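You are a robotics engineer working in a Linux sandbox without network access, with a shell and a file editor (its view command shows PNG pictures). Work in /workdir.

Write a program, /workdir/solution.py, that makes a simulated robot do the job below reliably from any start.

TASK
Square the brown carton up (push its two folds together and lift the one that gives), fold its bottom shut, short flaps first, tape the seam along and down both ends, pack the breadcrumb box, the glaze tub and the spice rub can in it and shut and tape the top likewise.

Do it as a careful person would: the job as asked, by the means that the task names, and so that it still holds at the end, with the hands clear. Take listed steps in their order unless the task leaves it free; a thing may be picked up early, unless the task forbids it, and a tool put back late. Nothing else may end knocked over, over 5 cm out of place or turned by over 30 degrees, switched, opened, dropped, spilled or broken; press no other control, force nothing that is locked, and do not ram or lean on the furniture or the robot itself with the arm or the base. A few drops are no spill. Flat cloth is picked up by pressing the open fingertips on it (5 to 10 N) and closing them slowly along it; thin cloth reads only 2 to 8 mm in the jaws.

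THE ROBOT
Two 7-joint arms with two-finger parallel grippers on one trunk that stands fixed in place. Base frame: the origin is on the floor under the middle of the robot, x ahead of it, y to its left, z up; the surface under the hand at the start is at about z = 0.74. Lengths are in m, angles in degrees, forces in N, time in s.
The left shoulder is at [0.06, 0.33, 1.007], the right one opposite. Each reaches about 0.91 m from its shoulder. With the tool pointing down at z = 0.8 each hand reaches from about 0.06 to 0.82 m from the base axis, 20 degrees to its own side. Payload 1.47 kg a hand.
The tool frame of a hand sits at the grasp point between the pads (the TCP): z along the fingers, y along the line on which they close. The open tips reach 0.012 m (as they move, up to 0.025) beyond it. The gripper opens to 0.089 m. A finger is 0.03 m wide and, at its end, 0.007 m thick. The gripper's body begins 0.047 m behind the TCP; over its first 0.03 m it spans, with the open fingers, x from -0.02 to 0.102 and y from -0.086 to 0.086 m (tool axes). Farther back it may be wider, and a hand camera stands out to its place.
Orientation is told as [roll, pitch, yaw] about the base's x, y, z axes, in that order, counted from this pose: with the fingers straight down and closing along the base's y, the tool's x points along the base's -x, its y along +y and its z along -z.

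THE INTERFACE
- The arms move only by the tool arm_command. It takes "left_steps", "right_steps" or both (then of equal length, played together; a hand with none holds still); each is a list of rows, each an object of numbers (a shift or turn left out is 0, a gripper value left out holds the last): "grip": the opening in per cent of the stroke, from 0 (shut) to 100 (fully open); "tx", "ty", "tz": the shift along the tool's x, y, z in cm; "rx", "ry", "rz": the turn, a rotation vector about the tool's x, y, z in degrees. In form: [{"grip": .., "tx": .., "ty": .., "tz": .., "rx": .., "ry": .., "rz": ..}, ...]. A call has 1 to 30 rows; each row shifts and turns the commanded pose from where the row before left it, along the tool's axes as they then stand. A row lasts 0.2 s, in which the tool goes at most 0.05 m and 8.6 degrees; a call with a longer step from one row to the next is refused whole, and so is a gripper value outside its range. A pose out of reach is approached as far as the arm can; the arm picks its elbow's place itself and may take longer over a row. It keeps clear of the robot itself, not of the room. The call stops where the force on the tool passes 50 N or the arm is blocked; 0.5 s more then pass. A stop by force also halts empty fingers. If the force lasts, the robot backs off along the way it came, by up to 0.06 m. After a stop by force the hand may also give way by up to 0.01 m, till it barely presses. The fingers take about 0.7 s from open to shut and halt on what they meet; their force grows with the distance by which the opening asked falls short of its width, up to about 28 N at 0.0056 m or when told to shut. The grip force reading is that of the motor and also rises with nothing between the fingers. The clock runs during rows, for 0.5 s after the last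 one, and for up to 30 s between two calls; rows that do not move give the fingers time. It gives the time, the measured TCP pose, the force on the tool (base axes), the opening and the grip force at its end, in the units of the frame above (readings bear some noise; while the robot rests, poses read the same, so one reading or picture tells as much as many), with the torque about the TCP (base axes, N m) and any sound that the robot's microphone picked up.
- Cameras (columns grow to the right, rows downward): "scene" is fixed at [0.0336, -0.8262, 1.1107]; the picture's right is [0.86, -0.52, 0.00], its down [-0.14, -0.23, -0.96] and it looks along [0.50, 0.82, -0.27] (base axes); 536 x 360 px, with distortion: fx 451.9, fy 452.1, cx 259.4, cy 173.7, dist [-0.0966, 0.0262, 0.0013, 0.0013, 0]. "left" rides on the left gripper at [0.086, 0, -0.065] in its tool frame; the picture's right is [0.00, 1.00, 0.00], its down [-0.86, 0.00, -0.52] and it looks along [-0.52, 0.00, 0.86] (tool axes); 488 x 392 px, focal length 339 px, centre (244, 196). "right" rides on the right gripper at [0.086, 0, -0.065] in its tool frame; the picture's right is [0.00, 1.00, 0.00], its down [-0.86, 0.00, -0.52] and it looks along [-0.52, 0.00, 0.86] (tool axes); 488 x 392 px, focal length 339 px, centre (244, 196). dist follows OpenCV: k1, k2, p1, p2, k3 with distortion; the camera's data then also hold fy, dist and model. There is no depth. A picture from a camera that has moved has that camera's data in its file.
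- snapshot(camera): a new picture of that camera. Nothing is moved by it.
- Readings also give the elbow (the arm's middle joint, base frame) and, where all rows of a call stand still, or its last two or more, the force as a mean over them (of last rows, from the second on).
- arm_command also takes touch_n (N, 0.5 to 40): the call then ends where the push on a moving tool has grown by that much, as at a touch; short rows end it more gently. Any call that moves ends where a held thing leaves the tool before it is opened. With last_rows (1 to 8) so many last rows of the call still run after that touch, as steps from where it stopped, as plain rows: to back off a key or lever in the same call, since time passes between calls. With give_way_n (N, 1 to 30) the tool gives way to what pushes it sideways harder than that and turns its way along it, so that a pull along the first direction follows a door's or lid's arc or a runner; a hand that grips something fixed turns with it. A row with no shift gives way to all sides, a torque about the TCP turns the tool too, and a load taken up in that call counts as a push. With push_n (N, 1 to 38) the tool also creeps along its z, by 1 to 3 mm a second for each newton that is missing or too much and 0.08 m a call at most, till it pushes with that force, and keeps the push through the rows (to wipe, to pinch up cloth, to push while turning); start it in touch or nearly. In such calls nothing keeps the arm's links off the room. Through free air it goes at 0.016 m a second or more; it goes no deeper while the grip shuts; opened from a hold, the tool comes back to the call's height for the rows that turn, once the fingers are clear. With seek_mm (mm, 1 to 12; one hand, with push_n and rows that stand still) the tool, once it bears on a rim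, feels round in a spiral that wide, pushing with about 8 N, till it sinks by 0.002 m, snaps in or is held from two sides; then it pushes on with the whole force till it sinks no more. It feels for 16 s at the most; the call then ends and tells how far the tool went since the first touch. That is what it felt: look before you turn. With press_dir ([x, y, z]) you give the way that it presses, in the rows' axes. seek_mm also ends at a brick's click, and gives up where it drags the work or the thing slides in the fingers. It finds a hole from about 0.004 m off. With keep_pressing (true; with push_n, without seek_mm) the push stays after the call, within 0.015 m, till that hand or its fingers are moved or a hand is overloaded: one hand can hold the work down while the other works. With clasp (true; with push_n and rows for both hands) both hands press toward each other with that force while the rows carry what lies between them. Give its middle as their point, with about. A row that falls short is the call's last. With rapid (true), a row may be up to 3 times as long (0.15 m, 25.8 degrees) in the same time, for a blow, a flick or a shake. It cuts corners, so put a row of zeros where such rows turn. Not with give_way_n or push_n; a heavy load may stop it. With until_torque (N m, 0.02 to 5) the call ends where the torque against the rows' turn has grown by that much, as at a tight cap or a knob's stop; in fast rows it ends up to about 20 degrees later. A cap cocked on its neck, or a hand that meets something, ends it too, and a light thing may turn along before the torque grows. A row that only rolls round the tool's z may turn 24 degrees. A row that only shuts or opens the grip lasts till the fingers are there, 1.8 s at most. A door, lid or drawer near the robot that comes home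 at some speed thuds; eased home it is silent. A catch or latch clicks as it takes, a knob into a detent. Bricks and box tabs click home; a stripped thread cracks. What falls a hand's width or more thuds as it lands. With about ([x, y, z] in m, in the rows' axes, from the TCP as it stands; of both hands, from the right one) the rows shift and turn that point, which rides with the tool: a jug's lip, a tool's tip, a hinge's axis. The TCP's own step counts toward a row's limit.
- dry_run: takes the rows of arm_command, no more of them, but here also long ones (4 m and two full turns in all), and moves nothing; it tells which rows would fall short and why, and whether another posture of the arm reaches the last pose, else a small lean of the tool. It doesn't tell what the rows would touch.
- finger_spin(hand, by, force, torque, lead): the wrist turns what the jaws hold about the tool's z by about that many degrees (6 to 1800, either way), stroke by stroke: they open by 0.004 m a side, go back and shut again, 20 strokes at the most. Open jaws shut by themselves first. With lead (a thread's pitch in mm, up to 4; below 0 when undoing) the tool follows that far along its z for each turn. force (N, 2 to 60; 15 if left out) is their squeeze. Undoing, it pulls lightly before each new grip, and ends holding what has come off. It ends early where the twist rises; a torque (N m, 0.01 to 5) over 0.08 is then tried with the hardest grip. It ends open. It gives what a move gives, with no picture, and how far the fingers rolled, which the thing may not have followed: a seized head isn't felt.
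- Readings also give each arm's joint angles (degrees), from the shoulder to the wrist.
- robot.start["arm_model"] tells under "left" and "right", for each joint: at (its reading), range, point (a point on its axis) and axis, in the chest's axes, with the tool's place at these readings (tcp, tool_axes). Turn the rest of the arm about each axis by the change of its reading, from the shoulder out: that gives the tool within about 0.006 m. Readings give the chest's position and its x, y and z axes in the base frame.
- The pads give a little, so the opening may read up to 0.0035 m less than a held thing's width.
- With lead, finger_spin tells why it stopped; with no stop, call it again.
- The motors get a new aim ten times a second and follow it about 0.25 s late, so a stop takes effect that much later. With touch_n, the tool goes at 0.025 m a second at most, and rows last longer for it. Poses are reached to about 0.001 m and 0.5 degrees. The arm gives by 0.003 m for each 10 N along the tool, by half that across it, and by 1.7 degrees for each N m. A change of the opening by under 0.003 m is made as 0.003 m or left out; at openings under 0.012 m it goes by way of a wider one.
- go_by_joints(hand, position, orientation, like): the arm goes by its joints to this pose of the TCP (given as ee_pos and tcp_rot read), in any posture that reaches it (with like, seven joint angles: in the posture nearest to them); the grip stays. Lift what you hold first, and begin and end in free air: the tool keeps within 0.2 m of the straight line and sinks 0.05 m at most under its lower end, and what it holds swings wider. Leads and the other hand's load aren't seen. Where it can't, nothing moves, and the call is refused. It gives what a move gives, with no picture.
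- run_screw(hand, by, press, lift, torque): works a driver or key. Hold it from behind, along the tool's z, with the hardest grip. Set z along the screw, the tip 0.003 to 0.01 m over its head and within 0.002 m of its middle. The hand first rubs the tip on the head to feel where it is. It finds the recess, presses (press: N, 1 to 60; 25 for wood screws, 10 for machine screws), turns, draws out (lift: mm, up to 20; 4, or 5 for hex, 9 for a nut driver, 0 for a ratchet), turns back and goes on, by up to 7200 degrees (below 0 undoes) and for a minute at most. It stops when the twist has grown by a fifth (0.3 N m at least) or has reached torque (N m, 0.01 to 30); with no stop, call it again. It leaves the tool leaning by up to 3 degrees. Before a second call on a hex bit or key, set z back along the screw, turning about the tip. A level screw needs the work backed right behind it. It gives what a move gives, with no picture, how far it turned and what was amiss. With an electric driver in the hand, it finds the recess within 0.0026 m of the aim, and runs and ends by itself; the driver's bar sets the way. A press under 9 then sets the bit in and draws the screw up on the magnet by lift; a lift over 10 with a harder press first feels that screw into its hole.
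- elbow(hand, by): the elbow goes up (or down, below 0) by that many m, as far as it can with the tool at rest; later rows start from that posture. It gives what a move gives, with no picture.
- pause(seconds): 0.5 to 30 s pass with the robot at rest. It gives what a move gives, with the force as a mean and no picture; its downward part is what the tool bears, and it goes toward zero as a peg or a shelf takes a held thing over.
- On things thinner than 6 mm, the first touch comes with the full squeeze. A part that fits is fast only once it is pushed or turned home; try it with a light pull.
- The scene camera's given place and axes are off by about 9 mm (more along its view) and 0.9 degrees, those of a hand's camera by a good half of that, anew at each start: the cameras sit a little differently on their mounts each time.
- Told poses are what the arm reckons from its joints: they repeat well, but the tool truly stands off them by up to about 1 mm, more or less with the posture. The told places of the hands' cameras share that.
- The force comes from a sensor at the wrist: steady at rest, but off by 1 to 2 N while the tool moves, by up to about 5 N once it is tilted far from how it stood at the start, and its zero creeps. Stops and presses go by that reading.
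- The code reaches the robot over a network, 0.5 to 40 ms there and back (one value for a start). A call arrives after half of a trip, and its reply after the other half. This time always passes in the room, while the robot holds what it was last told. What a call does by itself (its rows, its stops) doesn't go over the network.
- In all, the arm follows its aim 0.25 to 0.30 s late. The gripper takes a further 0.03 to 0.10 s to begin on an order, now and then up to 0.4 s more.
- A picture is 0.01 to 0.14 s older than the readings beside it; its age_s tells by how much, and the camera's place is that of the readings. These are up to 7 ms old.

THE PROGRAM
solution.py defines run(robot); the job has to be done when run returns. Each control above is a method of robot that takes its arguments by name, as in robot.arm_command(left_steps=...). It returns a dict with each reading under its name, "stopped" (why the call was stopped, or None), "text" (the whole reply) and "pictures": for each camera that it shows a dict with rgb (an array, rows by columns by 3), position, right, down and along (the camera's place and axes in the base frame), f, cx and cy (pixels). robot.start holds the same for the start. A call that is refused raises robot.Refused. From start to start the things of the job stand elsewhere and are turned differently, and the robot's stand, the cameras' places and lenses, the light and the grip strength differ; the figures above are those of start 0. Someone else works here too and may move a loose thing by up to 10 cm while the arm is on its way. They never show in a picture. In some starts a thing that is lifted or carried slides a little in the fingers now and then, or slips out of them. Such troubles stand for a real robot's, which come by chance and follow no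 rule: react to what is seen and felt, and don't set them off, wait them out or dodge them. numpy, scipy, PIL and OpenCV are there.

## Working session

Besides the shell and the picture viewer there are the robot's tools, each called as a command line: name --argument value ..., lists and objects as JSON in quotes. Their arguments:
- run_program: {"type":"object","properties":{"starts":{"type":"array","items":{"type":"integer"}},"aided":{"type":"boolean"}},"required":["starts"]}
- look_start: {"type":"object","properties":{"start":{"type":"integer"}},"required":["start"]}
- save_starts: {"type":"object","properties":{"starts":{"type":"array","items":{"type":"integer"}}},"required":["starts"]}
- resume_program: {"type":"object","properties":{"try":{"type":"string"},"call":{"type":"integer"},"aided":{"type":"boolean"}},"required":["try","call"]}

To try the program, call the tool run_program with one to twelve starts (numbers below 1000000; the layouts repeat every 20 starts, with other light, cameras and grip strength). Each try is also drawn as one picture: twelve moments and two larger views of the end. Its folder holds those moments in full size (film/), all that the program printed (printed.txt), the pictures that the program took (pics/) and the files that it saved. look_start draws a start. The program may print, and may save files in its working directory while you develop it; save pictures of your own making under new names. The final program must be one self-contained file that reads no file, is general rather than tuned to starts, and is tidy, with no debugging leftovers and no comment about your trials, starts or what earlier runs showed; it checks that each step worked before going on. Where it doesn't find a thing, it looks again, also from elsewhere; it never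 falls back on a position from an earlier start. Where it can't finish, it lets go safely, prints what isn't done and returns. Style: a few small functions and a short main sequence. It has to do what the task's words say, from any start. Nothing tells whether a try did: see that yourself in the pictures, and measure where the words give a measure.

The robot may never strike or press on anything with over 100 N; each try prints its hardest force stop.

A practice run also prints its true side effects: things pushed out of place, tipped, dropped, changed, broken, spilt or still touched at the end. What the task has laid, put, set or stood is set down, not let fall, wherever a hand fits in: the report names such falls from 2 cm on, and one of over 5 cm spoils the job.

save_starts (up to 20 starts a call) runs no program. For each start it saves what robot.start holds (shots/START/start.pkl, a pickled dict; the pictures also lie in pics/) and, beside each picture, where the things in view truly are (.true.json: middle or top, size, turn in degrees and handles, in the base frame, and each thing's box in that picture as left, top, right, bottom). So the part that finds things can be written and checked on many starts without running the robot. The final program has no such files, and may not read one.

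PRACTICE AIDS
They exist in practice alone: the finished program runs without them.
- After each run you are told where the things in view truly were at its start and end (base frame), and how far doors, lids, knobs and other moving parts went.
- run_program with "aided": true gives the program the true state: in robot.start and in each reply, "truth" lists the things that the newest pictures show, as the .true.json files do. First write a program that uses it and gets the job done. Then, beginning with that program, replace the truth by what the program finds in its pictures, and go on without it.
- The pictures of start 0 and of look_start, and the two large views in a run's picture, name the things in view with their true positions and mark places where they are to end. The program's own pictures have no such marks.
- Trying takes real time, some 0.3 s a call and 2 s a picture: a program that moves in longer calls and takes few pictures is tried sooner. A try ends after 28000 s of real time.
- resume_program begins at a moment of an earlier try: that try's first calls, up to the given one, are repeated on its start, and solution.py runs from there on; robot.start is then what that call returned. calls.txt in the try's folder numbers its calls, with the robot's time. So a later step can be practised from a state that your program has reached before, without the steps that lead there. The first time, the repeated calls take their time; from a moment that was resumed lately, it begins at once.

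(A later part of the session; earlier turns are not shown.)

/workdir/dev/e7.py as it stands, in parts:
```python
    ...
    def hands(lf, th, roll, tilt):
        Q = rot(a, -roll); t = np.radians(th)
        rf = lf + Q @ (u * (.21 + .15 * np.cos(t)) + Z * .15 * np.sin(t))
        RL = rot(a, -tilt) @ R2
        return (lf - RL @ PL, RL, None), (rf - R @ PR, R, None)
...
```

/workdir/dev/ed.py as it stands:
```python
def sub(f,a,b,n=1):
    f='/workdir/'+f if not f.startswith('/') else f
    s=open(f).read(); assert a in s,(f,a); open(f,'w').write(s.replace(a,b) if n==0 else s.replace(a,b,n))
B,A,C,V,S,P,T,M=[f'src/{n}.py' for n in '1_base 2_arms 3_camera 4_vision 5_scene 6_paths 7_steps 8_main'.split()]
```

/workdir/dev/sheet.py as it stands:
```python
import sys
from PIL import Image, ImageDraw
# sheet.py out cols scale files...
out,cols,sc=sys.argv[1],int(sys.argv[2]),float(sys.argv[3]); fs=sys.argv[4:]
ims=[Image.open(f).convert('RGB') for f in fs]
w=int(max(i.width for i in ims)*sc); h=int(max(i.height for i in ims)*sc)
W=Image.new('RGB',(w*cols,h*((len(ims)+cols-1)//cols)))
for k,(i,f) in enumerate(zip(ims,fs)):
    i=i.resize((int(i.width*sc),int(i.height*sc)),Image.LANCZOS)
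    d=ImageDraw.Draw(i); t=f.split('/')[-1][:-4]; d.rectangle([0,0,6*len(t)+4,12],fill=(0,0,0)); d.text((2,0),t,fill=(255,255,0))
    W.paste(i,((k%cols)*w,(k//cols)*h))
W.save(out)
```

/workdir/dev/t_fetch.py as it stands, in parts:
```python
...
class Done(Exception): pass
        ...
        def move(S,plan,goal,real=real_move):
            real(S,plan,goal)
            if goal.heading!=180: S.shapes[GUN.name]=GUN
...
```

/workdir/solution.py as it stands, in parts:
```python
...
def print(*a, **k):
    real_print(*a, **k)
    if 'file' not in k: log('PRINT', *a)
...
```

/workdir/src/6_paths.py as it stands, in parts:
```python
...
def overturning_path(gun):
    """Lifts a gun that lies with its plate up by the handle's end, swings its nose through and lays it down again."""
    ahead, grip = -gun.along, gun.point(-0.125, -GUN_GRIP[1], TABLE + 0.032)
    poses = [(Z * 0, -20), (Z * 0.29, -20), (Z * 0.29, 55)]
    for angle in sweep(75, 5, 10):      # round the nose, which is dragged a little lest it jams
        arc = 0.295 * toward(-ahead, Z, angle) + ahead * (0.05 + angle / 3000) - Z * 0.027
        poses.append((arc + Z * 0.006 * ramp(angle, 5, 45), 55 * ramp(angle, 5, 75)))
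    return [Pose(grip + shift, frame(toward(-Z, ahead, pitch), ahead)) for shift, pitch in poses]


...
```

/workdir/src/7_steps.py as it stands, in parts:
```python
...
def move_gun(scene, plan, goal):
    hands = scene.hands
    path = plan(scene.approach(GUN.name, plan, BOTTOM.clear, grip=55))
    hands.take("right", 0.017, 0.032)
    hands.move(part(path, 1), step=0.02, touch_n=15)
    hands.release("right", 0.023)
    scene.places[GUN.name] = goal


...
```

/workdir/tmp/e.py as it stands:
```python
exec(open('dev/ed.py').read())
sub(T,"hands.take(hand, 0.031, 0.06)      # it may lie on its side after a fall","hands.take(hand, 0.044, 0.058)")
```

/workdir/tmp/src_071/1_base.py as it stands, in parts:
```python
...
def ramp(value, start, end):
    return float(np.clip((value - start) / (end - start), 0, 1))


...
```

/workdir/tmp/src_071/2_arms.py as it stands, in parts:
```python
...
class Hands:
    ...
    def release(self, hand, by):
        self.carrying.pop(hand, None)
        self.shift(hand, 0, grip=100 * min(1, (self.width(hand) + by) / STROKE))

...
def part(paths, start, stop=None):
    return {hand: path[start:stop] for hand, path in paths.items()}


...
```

```bash
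cd /workdir; grep '^DROP\|STOP' runs/080*/log.txt | cut -c1-170; ls runs/080*/pics/*scene*.png | wc -l; python3 dev/sheet.py tmp/a.png 4 0.7 $(ls runs/080*/pics/*scene*.png | awk 'NR%2==0' | head -8)
```

```text
DROP top [0.512, -0.356, 0.94] 20.0 63 [-0.1  0.  -3.9] [-0.22  0.29 -0.05] [ 0.46  -0.394  1.061] 0.022
DROP 0 [0.511, -0.355, 0.915] 21.0 63 [ 0.1  0.  -3.5] [-0.2   0.32 -0.02] [ 0.459 -0.394  1.035] 0.022
DROP 1 [0.493, -0.362, 0.908] 21.0 65 [ 0.   0.4 -3.6] [-0.22  0.29 -0.05] [ 0.445 -0.4    1.031] 0.022
DROP 1 [0.473, -0.37, 0.9] 20.0 68 [-0.3  0.3 -3.5] [-0.23  0.33 -0.04] [ 0.43  -0.404  1.025] 0.022
DROP 1 [0.455, -0.377, 0.893] 20.0 70 [-0.2 -0.2 -3.7] [-0.18  0.24  0.  ] [ 0.417 -0.41   1.02 ] 0.022
DROP 2 [0.44, -0.385, 0.889] 19.0 71 [0.3 0.8 3.2] [-0.04 -0.42  0.03] [ 0.404 -0.416  1.017] 0.022
DROP 2 [0.433, -0.389, 0.887] 18.0 67 [-1.1  0.4  8.2] [-0.06 -0.54 -0.01] [ 0.39  -0.422  1.013] 0.022
DROP 2 [0.425, -0.392, 0.884] 19.0 63 [-3.   0.4 10.5] [ 0.1  -0.5   0.08] [ 0.376 -0.428  1.007] 0.022
DROP 3 [0.424, -0.393, 0.878] 19.0 57 [-1.9 -0.3  6.9] [-0.09 -0.66 -0.01] [ 0.365 -0.432  0.996] 0.022
DROP 3 [0.418, -0.396, 0.873] 19.0 53 [-1.5 -0.3  6.1] [-0.22 -0.72 -0.09] [ 0.352 -0.437  0.987] 0.022
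DROP 3 [0.412, -0.399, 0.868] 19.0 49 [-2.5 -1.   6. ] [-0.23 -0.65 -0.16] [ 0.34  -0.442  0.977] 0.022
DROP 4 [0.395, -0.403, 0.849] 20.0 36 [-0.2 -0.5  2.6] [-0.16 -0.71 -0.14] [ 0.309 -0.452  0.941] 0.022
DROP 5 [0.377, -0.408, 0.828] 20.0 25 [-1.8 -0.2  2.2] [-0.04 -0.57  0.01] [ 0.281 -0.463  0.903] 0.022
DROP 6 [0.361, -0.414, 0.805] 20.0 15 [0.9 0.4 0. ] [-0.07 -0.57 -0.04] [ 0.26  -0.471  0.862] 0.022
DROP 7 [0.349, -0.418, 0.78] 21.0 5 [1.4 0.7 0.4] [-0.04 -0.64 -0.02] [ 0.245 -0.477  0.817] 0.022
164 405.1 experiment right=5 |L [0.419 0.03 1.201] F[-0.5 0.2 0.1] w0.0 |R [0.239 -0.482 0.786] F[-0.9 1.3 2.7] w22.0 STOP stopped in row 5 (right hand): the force on the
DROP top [0.562, -0.337, 0.986] 20.0 31 [-0.7  0.2 -3.4] [-0.3   0.56 -0.03] [ 0.459 -0.394  1.063] 0.022
DROP 0 [0.56, -0.337, 0.959] 21.0 31 [ 0.1  0.2 -3.5] [-0.31  0.58 -0.02] [ 0.458 -0.394  1.037] 0.022
DROP 1 [0.543, -0.344, 0.948] 20.0 34 [ 0.2  0.3 -3.3] [-0.32  0.61 -0.04] [ 0.444 -0.399  1.031] 0.022
DROP 1 [0.525, -0.351, 0.938] 20.0 36 [ 0.   0.2 -3.8] [-0.3   0.51 -0.04] [ 0.43  -0.405  1.026] 0.022
DROP 1 [0.508, -0.357, 0.93] 21.0 38 [-0.1  0.3 -3.8] [-0.28  0.48 -0.04] [ 0.416 -0.411  1.021] 0.022
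DROP 2 [0.491, -0.363, 0.918] 21.0 41 [ 0.3  0.4 -3.5] [-0.31  0.53 -0.05] [ 0.403 -0.415  1.014] 0.022
DROP 2 [0.474, -0.37, 0.907] 21.0 43 [ 0.1  0.3 -3.7] [-0.29  0.48 -0.03] [ 0.39  -0.421  1.007] 0.022
DROP 2 [0.457, -0.376, 0.896] 21.0 46 [-0.2  0.3 -3.7] [-0.28  0.43 -0.03] [ 0.376 -0.425  1.   ] 0.022
DROP 3 [0.441, -0.382, 0.883] 21.0 48 [ 0.   0.2 -3.6] [-0.27  0.43 -0.03] [ 0.364 -0.43   0.991] 0.022
DROP 3 [0.425, -0.389, 0.871] 21.0 50 [ 0.6  0.6 -3.2] [-0.16  0.26  0.04] [ 0.352 -0.435  0.982] 0.022
DROP 3 [0.417, -0.393, 0.867] 20.0 48 [-0.1  0.3  2.5] [-0.03 -0.62  0.03] [ 0.34  -0.44   0.976] 0.022
DROP 4 [0.399, -0.401, 0.849] 20.0 36 [0.5 0.1 1.8] [-0.18 -0.7  -0.13] [ 0.308 -0.452  0.942] 0.022
DROP 5 [0.381, -0.406, 0.828] 20.0 25 [-1.1  0.6  2.1] [ 0.03 -0.57  0.1 ] [ 0.281 -0.462  0.902] 0.022
DROP 6 [0.365, -0.412, 0.805] 21.0 15 [0.8 0.4 0.7] [-0.04 -0.61 -0.01] [ 0.26  -0.47   0.862] 0.022
DROP 7 [0.352, -0.417, 0.781] 21.0 5 [1.  0.7 0.7] [-0.03 -0.64  0.02] [ 0.244 -0.476  0.818] 0.022
197 432.4 experiment right=5 |L [0.419 0.03 1.201] F[-0.5 -0.1 0.7] w0.0 |R [0.238 -0.48  0.786] F[0.7 0.7 -0.8] w22.0 STOP stopped in row 5 (right hand): the force on th
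DROP top [0.547, -0.343, 0.96] 21.0 45 [ 0.1  0.3 -3.7] [-0.29  0.48 -0.04] [ 0.459 -0.395  1.064] 0.022
DROP 0 [0.545, -0.343, 0.932] 21.0 45 [ 0.1  0.3 -3.8] [-0.3   0.5  -0.04] [ 0.458 -0.395  1.037] 0.022
DROP 1 [0.527, -0.351, 0.924] 21.0 47 [ 0.1  0.5 -3.7] [-0.31  0.5  -0.05] [ 0.443 -0.401  1.032] 0.022
DROP 1 [0.509, -0.357, 0.916] 21.0 50 [-0.1  0.5 -3.4] [-0.31  0.48 -0.06] [ 0.43  -0.406  1.028] 0.022
DROP 1 [0.491, -0.365, 0.906] 21.0 52 [ 0.   0.4 -3.7] [-0.28  0.43 -0.05] [ 0.415 -0.413  1.022] 0.022
DROP 2 [0.473, -0.371, 0.896] 21.0 55 [ 0.   0.6 -3.8] [-0.28  0.41 -0.06] [ 0.402 -0.416  1.015] 0.022
DROP 2 [0.455, -0.378, 0.885] 21.0 57 [ 0.   0.2 -3.7] [-0.24  0.37 -0.04] [ 0.389 -0.422  1.008] 0.022
DROP 2 [0.441, -0.385, 0.879] 21.0 58 [0.8 0.4 1. ] [-0.12 -0.2   0.  ] [ 0.376 -0.428  1.003] 0.022
DROP 3 [0.433, -0.388, 0.876] 20.0 54 [-1.6  1.   5.2] [ 0.06 -0.47  0.08] [ 0.363 -0.433  0.996] 0.022
DROP 3 [0.428, -0.391, 0.87] 20.0 50 [-1.2  0.4  4.3] [-0.05 -0.5  -0.01] [ 0.352 -0.437  0.986] 0.022
DROP 3 [0.421, -0.394, 0.866] 20.0 47 [-0.6  0.3  3.4] [-0.05 -0.54  0.  ] [ 0.34  -0.442  0.976] 0.022
DROP 4 [0.403, -0.4, 0.848] 20.0 35 [0.6 0.2 1.5] [-0.1  -0.69 -0.09] [ 0.308 -0.453  0.942] 0.022
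DROP 5 [0.385, -0.407, 0.827] 20.0 25 [1.  0.6 0.9] [-0.06 -0.62 -0.01] [ 0.281 -0.464  0.903] 0.022
DROP 6 [0.37, -0.413, 0.804] 20.0 15 [ 0.5  0.1 -0.2] [-0.14 -0.41 -0.09] [ 0.26  -0.472  0.861] 0.022
DROP 7 [0.357, -0.416, 0.78] 21.0 5 [1.2 0.4 0.7] [-0.07 -0.59 -0.04] [ 0.245 -0.477  0.818] 0.022
230 460.8 experiment right=5 |L [0.419 0.029 1.201] F[-0.6 0.1 0.4] w0.0 |R [0.239 -0.481 0.786] F[-1.3 0.7 1.7] w22.0 STRAIN7 q[-4 -34 -53 174 -45 36 -34] STOP stopped i
DROP top [0.553, -0.341, 0.958] 21.0 43 [ 0.   0.3 -3.6] [-0.31  0.54 -0.03] [ 0.459 -0.396  1.063] 0.022
DROP 0 [0.552, -0.342, 0.932] 21.0 43 [ 0.1  0.4 -3.6] [-0.31  0.53 -0.05] [ 0.458 -0.396  1.036] 0.022
DROP 1 [0.534, -0.349, 0.923] 21.0 46 [ 0.2  0.4 -3.5] [-0.31  0.52 -0.06] [ 0.444 -0.402  1.032] 0.022
DROP 1 [0.516, -0.356, 0.913] 21.0 48 [-0.2  0.3 -3.5] [-0.29  0.48 -0.04] [ 0.43  -0.407  1.026] 0.022
DROP 1 [0.497, -0.363, 0.905] 21.0 50 [ 0.   0.4 -3.4] [-0.29  0.48 -0.04] [ 0.416 -0.413  1.022] 0.022
DROP 2 [0.48, -0.37, 0.893] 21.0 53 [ 0.   0.3 -3.6] [-0.29  0.45 -0.03] [ 0.403 -0.417  1.014] 0.022
DROP 2 [0.462, -0.377, 0.883] 20.0 55 [ 0.2  0.5 -3.6] [-0.29  0.43 -0.05] [ 0.39  -0.423  1.007] 0.022
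DROP 2 [0.447, -0.383, 0.877] 20.0 56 [0.7 1.  1.1] [-0.03 -0.42  0.04] [ 0.377 -0.428  1.002] 0.022
DROP 3 [0.439, -0.386, 0.873] 21.0 52 [-1.9  0.5  5.3] [ 0.08 -0.47  0.06] [ 0.363 -0.434  0.995] 0.022
DROP 3 [0.434, -0.389, 0.868] 20.0 48 [-0.3  0.1  3.4] [-0.02 -0.55  0.04] [ 0.352 -0.438  0.985] 0.022
DROP 3 [0.427, -0.392, 0.863] 20.0 45 [0.2 0.1 2.2] [-0.06 -0.6  -0.01] [ 0.34  -0.442  0.974] 0.022
DROP 4 [0.408, -0.398, 0.846] 20.0 34 [1.2 0.4 0.5] [-0.02 -0.58  0.  ] [ 0.308 -0.454  0.941] 0.022
DROP 5 [0.39, -0.404, 0.826] 20.0 24 [0.9 0.5 0.8] [-0.05 -0.62 -0.04] [ 0.281 -0.464  0.903] 0.022
DROP 6 [0.375, -0.41, 0.804] 21.0 14 [0.7 0.6 0.5] [-0.09 -0.67 -0.05] [ 0.26  -0.472  0.861] 0.022
DROP 7 [0.362, -0.415, 0.78] 21.0 5 [ 1.  -0.3  0.6] [-0.03 -0.65 -0.14] [ 0.244 -0.478  0.817] 0.022
263 487.1 experiment right=5 |L [0.419 0.03 1.201] F[-0.4 -0.1 0. ] w0.0 |R [0.237 -0.482 0.784] F[0.1 0.4 -2.4] w22.0 STRAIN9 q[-16 -29 -37 176 -30 30 -45] STOP stopped 
DROP top [0.558, -0.341, 0.951] 21.0 44 [-0.4  0.9 -3.8] [-0.33  0.51 -0.1 ] [ 0.462 -0.395  1.061] 0.022
DROP 0 [0.555, -0.341, 0.924] 21.0 45 [-0.6  0.4 -3. ] [-0.29  0.57 -0.01] [ 0.461 -0.395  1.035] 0.022
DROP 1 [0.537, -0.348, 0.914] 20.0 47 [-0.1  0.1 -4.2] [-0.26  0.43 -0.02] [ 0.446 -0.4    1.03 ] 0.022
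DROP 1 [0.518, -0.355, 0.905] 21.0 50 [ 0.   0.4 -3.5] [-0.29  0.48 -0.06] [ 0.433 -0.406  1.025] 0.022
DROP 1 [0.499, -0.362, 0.897] 21.0 52 [-0.1  0.6 -3.4] [-0.31  0.46 -0.06] [ 0.418 -0.411  1.02 ] 0.022
DROP 2 [0.482, -0.369, 0.886] 21.0 54 [ 0.1  0.4 -3.5] [-0.28  0.44 -0.05] [ 0.406 -0.417  1.014] 0.022
DROP 2 [0.464, -0.376, 0.877] 21.0 56 [ 0.3  0.3 -1.5] [-0.35  0.05 -0.13] [ 0.392 -0.422  1.008] 0.022
DROP 2 [0.456, -0.38, 0.875] 20.0 53 [0.4 1.1 1.9] [-0.02 -0.47  0.03] [ 0.379 -0.427  1.002] 0.022
DROP 3 [0.448, -0.383, 0.87] 20.0 50 [-1.1  0.6  3.7] [ 0.03 -0.46  0.03] [ 0.366 -0.432  0.993] 0.022
DROP 3 [0.441, -0.385, 0.866] 20.0 46 [-1.2  0.7  3.3] [ 0.03 -0.42  0.07] [ 0.353 -0.436  0.983] 0.022
DROP 3 [0.434, -0.388, 0.861] 20.0 43 [0.3 1.1 1.5] [-0.05 -0.5   0.  ] [ 0.342 -0.441  0.974] 0.022
DROP 4 [0.415, -0.396, 0.844] 20.0 33 [0.9 0.7 0.7] [-0.06 -0.53  0.  ] [ 0.311 -0.453  0.941] 0.022
DROP 5 [0.396, -0.403, 0.824] 20.0 24 [1.3 0.7 0.3] [-0.07 -0.55 -0.02] [ 0.282 -0.463  0.903] 0.022
DROP 6 [0.38, -0.409, 0.803] 20.0 14 [0.7 0.5 0.8] [-0.03 -0.6   0.01] [ 0.261 -0.472  0.862] 0.022
DROP 7 [0.367, -0.413, 0.78] 21.0 5 [0.6 0.5 0.7] [-0.04 -0.61 -0.01] [ 0.245 -0.477  0.818] 0.022
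DROP 8 [0.359, -0.416, 0.773] 21.0 6 [ 0.6 10.  34.3] [ 0.27 -0.08  0.08] [ 0.24  -0.482  0.785] 0.022
76
```

View /workdir/tmp/a.png

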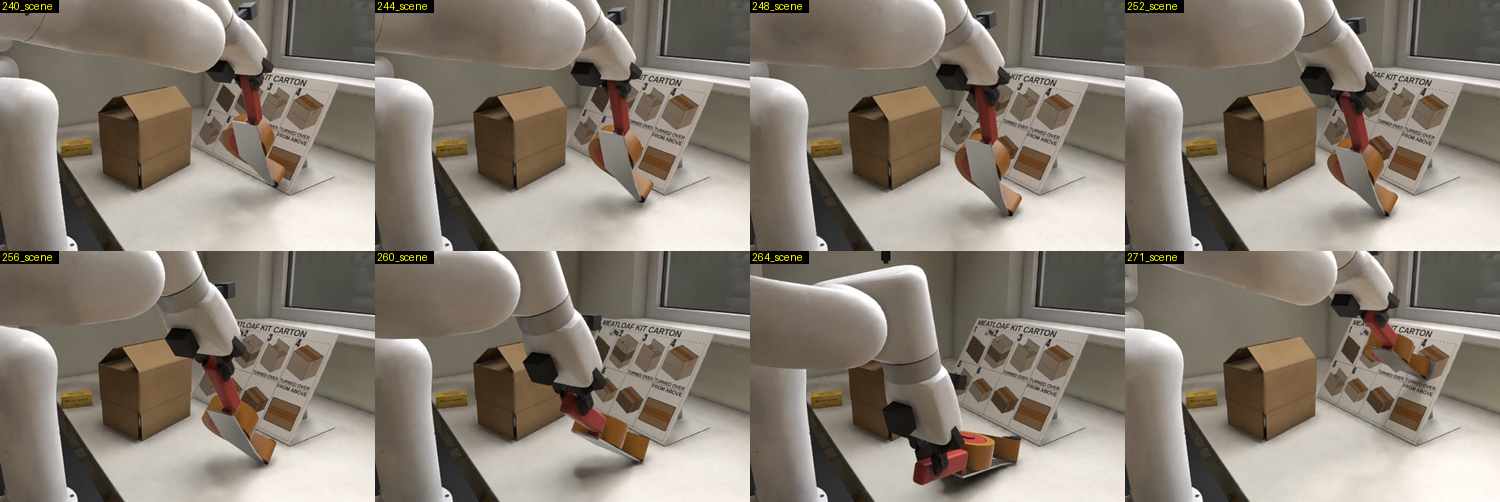

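```bash
cd /workdir; python3 - <<'E'
exec(open('dev/ed.py').read())
sub(T,'''    hands.move(part(path, 1), step=0.02, touch_n=15)
    hands.release("right", 0.023)
''','''    hands.move(part(path, 1, -1), step=0.02, touch_n=28)
    hands.move(part(path, -1), touch_n=10)
    hands.release("right", 0.023)
''')
sub(P,"55 * ramp(angle, 5, 75)","55 * ramp(angle, 5, 66)")
E
timeout 400 python3 dev/t_fetch.py > tmp/fetch.txt 2>&1; grep -o "[^|]*FAIL[^|]*" tmp/fetch.txt; grep -o " 1([^|]*" tmp/fetch.txt | tr '\n' ' '; wc -l tmp/fetch.txt; awk 'length>120{print FILENAME": "FNR}' src/*.py
```

```text
 1(0.43,-0.40,-147)e0c0,e3c0   1(0.49,-0.29,43)e0c0,e2c0,e3c0  1(0.21,-0.40,69)e1c0,e2c0,e4c0  1(0.28,-0.38,-42)e16c0,e3c0   1(0.63,-0.49,-89)e0c0,e1c0   1(0.55,-0.46,179)e0c0,e1c0  6 tmp/fetch.txt
```

```bash
cd /workdir; cat dev/mk.sh; wc -l src/*.py; ls runs 2>/dev/null | tail -5; ls
```

```text
#!/bin/bash
cd /workdir; cat "$@" > solution.py; python3 -c "import ast;ast.parse(open('solution.py').read())"
   90 src/1_base.py
  298 src/2_arms.py
  102 src/3_camera.py
  209 src/4_vision.py
  193 src/5_scene.py
  215 src/6_paths.py
  538 src/7_steps.py
   22 src/8_main.py
 1667 total
076_start0
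077_start0
078_start3
079_start0
080_start0
dev
pics
runs
shots
solution.py
src
start0
tmp
```

```bash
cd /workdir; dev/mk.sh src/*.py; python3 -m pyflakes solution.py 2>&1 | head; python3 - <<'E'
import ast,re
s=open('solution.py').read()
t=ast.parse(s)
names=set()
for n in t.body:
    if isinstance(n,(ast.FunctionDef,ast.ClassDef)): names.add(n.name)
    elif isinstance(n,ast.Assign):
        for tg in n.targets:
            for x in ast.walk(tg):
                if isinstance(x,ast.Name): names.add(x.id)
for n in sorted(names):
    c=len(re.findall(r'\b'+n+r'\b',s))
    if c<2: print('unused',n)
for n in ast.walk(t):
    if isinstance(n,ast.ClassDef):
        for m in n.body:
            if isinstance(m,ast.FunctionDef) and not m.name.startswith('__') and len(re.findall(r'\b'+m.name+r'\b',s))<2: print('unused method',m.name)
print(max(len(l) for l in s.splitlines()), len(s.splitlines()))
E
cp solution.py tmp/sol_081.py; cp -r src tmp/src_081; tail -25 solution.py
```

```text
python3.13: No module named pyflakes
unused run
120 1667
       ("fold the top's long flaps", fold_long_flaps, TOP),
       ("tape the top", tape, TOP),
       ("put the tape gun back", put_gun_back)]


def attempt(scene, name, step, *arguments):
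    """Does a step, and again after letting go if it goes wrong; tells whether it worked."""
    for count in range(ATTEMPTS):
        try:
            if count:
                scene.hands.let_go()
            step(scene, *arguments)
            return True
        except (Trouble, scene.hands.robot.Refused) as trouble:
            print(f"Trying to {name}: {trouble}.")
    return False


def run(robot):
    scene = Scene(Hands(robot))
    for done, entry in enumerate(JOB):
        if not attempt(scene, *entry):
            print("Not done:", "; ".join(name for name, *_ in JOB[done:]))
            break
    attempt(scene, "take the hands away", lambda scene: scene.hands.let_go())
```

run_program --starts '[72,73,74,75,76,77,78,79,80,81,82,83]' --aided false

```text
start 72: the program ran to its end; ended at 908 s after 523 calls; force stops 0; side effects: none; picture: runs/081_start72/film.png
truly, at the start (base frame, m): breadcrumb box middle [0.474, 0.108, 0.76], turned -171.0 degrees; brown carton inside top [0.523, -0.06, 0.818], turned -109.0 degrees; glaze tub middle [0.446, 0.2, 0.761], turned 49.0 degrees; spice rub can middle [0.668, 0.189, 0.758], turned 104.0 degrees; brown carton back wall middle [0.516, -0.216, 0.751], turned to 178.0 degrees (shut 90.0, open 0.0); brown carton right wall middle [0.506, -0.245, 0.744], turned to 2.0 degrees (shut 90.0, open 0.0); brown carton back top flap middle [0.6, -0.245, 0.751], turned to 0.0 degrees (shut 90.0, open 0.0); brown carton right top flap middle [0.587, -0.273, 0.744], turned to -0.0 degrees (shut 90.0, open 0.0); brown carton back bottom flap middle [0.432, -0.187, 0.751], turned to 0.0 degrees (shut 90.0, open 0.0); brown carton right bottom flap middle [0.426, -0.217, 0.744], turned to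 -0.0 degrees (shut 90.0, open 0.0); brown carton front top flap middle [0.649, -0.104, 0.742], turned to 0.0 degrees (shut 90.0, open 0.0); brown carton left wall middle [0.575, -0.046, 0.748], turned to 2.0 degrees (shut 90.0, open 0.0); brown carton front bottom flap middle [0.481, -0.046, 0.742], turned to 0.0 degrees (shut 90.0, open 0.0); brown carton left top flap middle [0.655, -0.074, 0.748], turned to 0.0 degrees (shut 90.0, open 0.0); brown carton left bottom flap middle [0.495, -0.018, 0.748], turned to 0.0 degrees (shut 90.0, open 0.0); carton leaflet middle [0.834, -0.148, 0.873], turned -90.0 degrees
truly, at the end (base frame, m): brown carton middle [0.506, -0.185, 0.792], turned -171.0 degrees; brown carton back top flap middle [0.482, -0.072, 0.843], turned to 90.2 degrees (shut 90.0, open 0.0); brown carton right top flap middle [0.423, -0.119, 0.839], turned to 89.9 degrees (shut 90.0, open 0.0); brown carton left top flap middle [0.559, -0.101, 0.839], turned to 89.9 degrees (shut 90.0, open 0.0); brown carton front top flap middle [0.5, -0.147, 0.843], turned to 90.2 degrees (shut 90.0, open 0.0); brown carton back wall middle [0.476, -0.034, 0.792], turned to 92.5 degrees (shut 90.0, open 0.0); brown carton right wall middle [0.386, -0.126, 0.792], turned to 87.5 degrees (shut 90.0, open 0.0); brown carton left wall middle [0.597, -0.093, 0.792], turned to 87.5 degrees (shut 90.0, open 0.0)
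truly, parts that move: brown carton back wall turns from 90 (shut) to 0 (open) degrees: 178 at the start, 45 to 178 on the way, 92.5 at the end; brown carton right wall turns from 90 (shut) to 0 (open) degrees: 2 at the start, 2 to 135 on the way, 87.5 at the end; brown carton back top flap turns from 90 (shut) to 0 (open) degrees: 0 at the start, -45 to 90.3 on the way, 90.2 at the end; brown carton right top flap turns from 90 (shut) to 0 (open) degrees: -0 at the start, -0 to 124.3 on the way, 89.9 at the end; brown carton back bottom flap turns from 90 (shut) to 0 (open) degrees: 0 at the start, -2.1 to 90.3 on the way, 90 at the end; brown carton right bottom flap turns from 90 (shut) to 0 (open) degrees: -0 at the start, -0 to 131.3 on the way, 89.7 at the end; brown carton front top flap turns from 90 (shut) to 0 (open) degrees: 0 at the start, -44 to 90.3 on the way, 90.2 at the end; brown carton left wall turns from 90 (shut) to 0 (open) degrees: 2 at the start, 2 to 135 on the way, 87.5 at the end

start 73: the program ran to its end; ended at 896 s after 515 calls; force stops 0; side effects: none; picture: runs/081_start73/film.png
truly, at the start (base frame, m): brown carton middle [0.485, -0.113, 0.742], turned -83.0 degrees; breadcrumb box middle [0.422, 0.082, 0.76], turned 53.0 degrees; brown carton inside top [0.441, -0.118, 0.818], turned -83.0 degrees; glaze tub middle [0.575, 0.11, 0.761], turned 133.0 degrees; spice rub can middle [0.486, 0.219, 0.758], turned 28.0 degrees; brown carton back bottom flap middle [0.414, -0.272, 0.751], turned to 0.0 degrees (shut 90.0, open 0.0); brown carton right bottom flap middle [0.421, -0.302, 0.744], turned to -0.0 degrees (shut 90.0, open 0.0); brown carton back wall middle [0.502, -0.262, 0.751], turned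 to 178.0 degrees (shut 90.0, open 0.0); brown carton front bottom flap middle [0.397, -0.123, 0.742], turned to 0.0 degrees (shut 90.0, open 0.0); brown carton right wall middle [0.506, -0.292, 0.744], turned to 2.0 degrees (shut 90.0, open 0.0); brown carton left bottom flap middle [0.398, -0.093, 0.748], turned to 0.0 degrees (shut 90.0, open 0.0); brown carton left wall middle [0.482, -0.083, 0.748], turned to 2.0 degrees (shut 90.0, open 0.0); brown carton back top flap middle [0.591, -0.252, 0.751], turned to 0.0 degrees (shut 90.0, open 0.0); brown carton right top flap middle [0.59, -0.283, 0.744], turned to -0.0 degrees (shut 90.0, open 0.0); brown carton front top flap middle [0.574, -0.103, 0.742], turned to 0.0 degrees (shut 90.0, open 0.0); brown carton left top flap middle [0.566, -0.074, 0.748], turned to 0.0 degrees (shut 90.0, open 0.0)
truly, at the end (base frame, m): brown carton middle [0.508, -0.183, 0.792], turned -172.0 degrees; brown carton back top flap middle [0.486, -0.069, 0.843], turned to 90.2 degrees (shut 90.0, open 0.0); brown carton right top flap middle [0.426, -0.116, 0.839], turned to 89.9 degrees (shut 90.0, open 0.0); brown carton front top flap middle [0.503, -0.145, 0.843], turned to 90.2 degrees (shut 90.0, open 0.0); brown carton left top flap middle [0.562, -0.098, 0.839], turned to 89.9 degrees (shut 90.0, open 0.0); brown carton back wall middle [0.48, -0.031, 0.792], turned to 92.3 degrees (shut 90.0, open 0.0); brown carton right wall middle [0.389, -0.123, 0.792], turned to 87.7 degrees (shut 90.0, open 0.0); brown carton left wall middle [0.6, -0.091, 0.792], turned to 87.7 degrees (shut 90.0, open 0.0)
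truly, parts that move: brown carton back bottom flap turns from 90 (shut) to 0 (open) degrees: 0 at the start, -2.1 to 90.3 on the way, 90 at the end; brown carton right bottom flap turns from 90 (shut) to 0 (open) degrees: -0 at the start, -0 to 135.3 on the way, 89.7 at the end; brown carton back wall turns from 90 (shut) to 0 (open) degrees: 178 at the start, 45 to 178 on the way, 92.3 at the end; brown carton front bottom flap turns from 90 (shut) to 0 (open) degrees: 0 at the start, 0 to 90.3 on the way, 90 at the end; brown carton right wall turns from 90 (shut) to 0 (open) degrees: 2 at the start, 2 to 135 on the way, 87.7 at the end; brown carton left bottom flap turns from 90 (shut) to 0 (open) degrees: 0 at the start, 0 to 131.9 on the way, 89.7 at the end; brown carton left wall turns from 90 (shut) to 0 (open) degrees: 2 at the start, 2 to 135.1 on the way, 87.7 at the end; brown carton back top flap turns from 90 (shut) to 0 (open) degrees: 0 at the start, -44.9 to 90.3 on the way, 90.2 at the end

start 74: the program ran to its end; ended at 913 s after 505 calls; force stops 0; side effects: none; picture: runs/081_start74/film.png
truly, at the start (base frame, m): breadcrumb box middle [0.597, 0.255, 0.76], turned -118.0 degrees; brown carton inside top [0.425, -0.007, 0.818], turned -120.0 degrees; glaze tub middle [0.453, 0.158, 0.761], turned -107.0 degrees; spice rub can middle [0.285, 0.258, 0.758], turned -127.0 degrees; brown carton back wall middle [0.388, -0.158, 0.751], turned to 178.0 degrees (shut 90.0, open 0.0); brown carton left wall middle [0.479, -0.003, 0.748], turned to 2.0 degrees (shut 90.0, open 0.0); brown carton back top flap middle [0.464, -0.203, 0.751], turned to 0.0 degrees (shut 90.0, open 0.0); brown carton front top flap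 middle [0.54, -0.074, 0.742], turned to 0.0 degrees (shut 90.0, open 0.0); brown carton left top flap middle [0.552, -0.046, 0.748], turned to 0.0 degrees (shut 90.0, open 0.0); brown carton back bottom flap middle [0.311, -0.114, 0.751], turned to 0.0 degrees (shut 90.0, open 0.0); brown carton front bottom flap middle [0.387, 0.016, 0.742], turned to 0.0 degrees (shut 90.0, open 0.0); brown carton left bottom flap middle [0.405, 0.04, 0.748], turned to 0.0 degrees (shut 90.0, open 0.0); carton leaflet middle [0.744, -0.082, 0.873], turned -102.0 degrees; red tape gun middle [0.403, -0.411, 0.769], turned 26.0 degrees
truly, at the end (base frame, m): brown carton middle [0.45, -0.171, 0.792], turned -165.0 degrees; brown carton back top flap middle [0.414, -0.061, 0.843], turned to 90.2 degrees (shut 90.0, open 0.0); brown carton left top flap middle [0.494, -0.081, 0.839], turned to 89.9 degrees (shut 90.0, open 0.0); brown carton right top flap middle [0.36, -0.114, 0.839], turned to 89.9 degrees (shut 90.0, open 0.0); brown carton front top flap middle [0.44, -0.134, 0.843], turned to 90.2 degrees (shut 90.0, open 0.0); brown carton back wall middle [0.404, -0.024, 0.792], turned to 92.5 degrees (shut 90.0, open 0.0); brown carton left wall middle [0.53, -0.07, 0.792], turned to 87.5 degrees (shut 90.0, open 0.0); red tape gun middle [0.405, -0.407, 0.769], turned 27.0 degrees; brown carton right wall middle [0.324, -0.125, 0.792], turned to 87.5 degrees (shut 90.0, open 0.0)
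truly, parts that move: brown carton back wall turns from 90 (shut) to 0 (open) degrees: 178 at the start, 45 to 178 on the way, 92.5 at the end; brown carton left wall turns from 90 (shut) to 0 (open) degrees: 2 at the start, 2 to 135.1 on the way, 87.5 at the end; brown carton back top flap turns from 90 (shut) to 0 (open) degrees: 0 at the start, -45.6 to 90.3 on the way, 90.2 at the end; brown carton front top flap turns from 90 (shut) to 0 (open) degrees: 0 at the start, -42.8 to 90.3 on the way, 90.2 at the end; brown carton left top flap turns from 90 (shut) to 0 (open) degrees: 0 at the start, 0 to 123.2 on the way, 89.9 at the end; brown carton back bottom flap turns from 90 (shut) to 0 (open) degrees: 0 at the start, -2.1 to 90.3 on the way, 90 at the end; brown carton front bottom flap turns from 90 (shut) to 0 (open) degrees: 0 at the start, 0 to 90.3 on the way, 90 at the end; brown carton left bottom flap turns from 90 (shut) to 0 (open) degrees: 0 at the start, 0 to 135.5 on the way, 89.7 at the end

start 75: the program ran to its end; ended at 933 s after 531 calls; force stops 0; side effects: none; picture: runs/081_start75/film.png
truly, at the start (base frame, m): brown carton middle [0.536, -0.008, 0.742], turned -89.0 degrees; breadcrumb box middle [0.343, 0.095, 0.76], turned 179.0 degrees; brown carton inside top [0.491, -0.008, 0.818], turned -89.0 degrees; glaze tub middle [0.385, 0.2, 0.761], turned 85.0 degrees; spice rub can middle [0.562, 0.229, 0.758], turned 91.0 degrees; brown carton back bottom flap middle [0.448, -0.158, 0.751], turned to 0.0 degrees (shut 90.0, open 0.0); brown carton right bottom flap middle [0.453, -0.188, 0.744], turned to -0.0 degrees (shut 90.0, open 0.0); brown carton front bottom flap middle [0.447, -0.008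, 0.742], turned to 0.0 degrees (shut 90.0, open 0.0); brown carton back wall middle [0.537, -0.157, 0.751], turned to 178.0 degrees (shut 90.0, open 0.0); brown carton left bottom flap middle [0.451, 0.022, 0.748], turned to 0.0 degrees (shut 90.0, open 0.0); brown carton right wall middle [0.537, -0.188, 0.744], turned to 2.0 degrees (shut 90.0, open 0.0); red tape gun middle [0.449, -0.361, 0.769], turned 8.0 degrees; brown carton left wall middle [0.535, 0.023, 0.748], turned to 2.0 degrees (shut 90.0, open 0.0); brown carton back top flap middle [0.626, -0.157, 0.751], turned to 0.0 degrees (shut 90.0, open 0.0); brown carton right top flap middle [0.622, -0.187, 0.744], turned to -0.0 degrees (shut 90.0, open 0.0); brown carton left top flap middle [0.62, 0.023, 0.748], turned to 0.0 degrees (shut 90.0, open 0.0)
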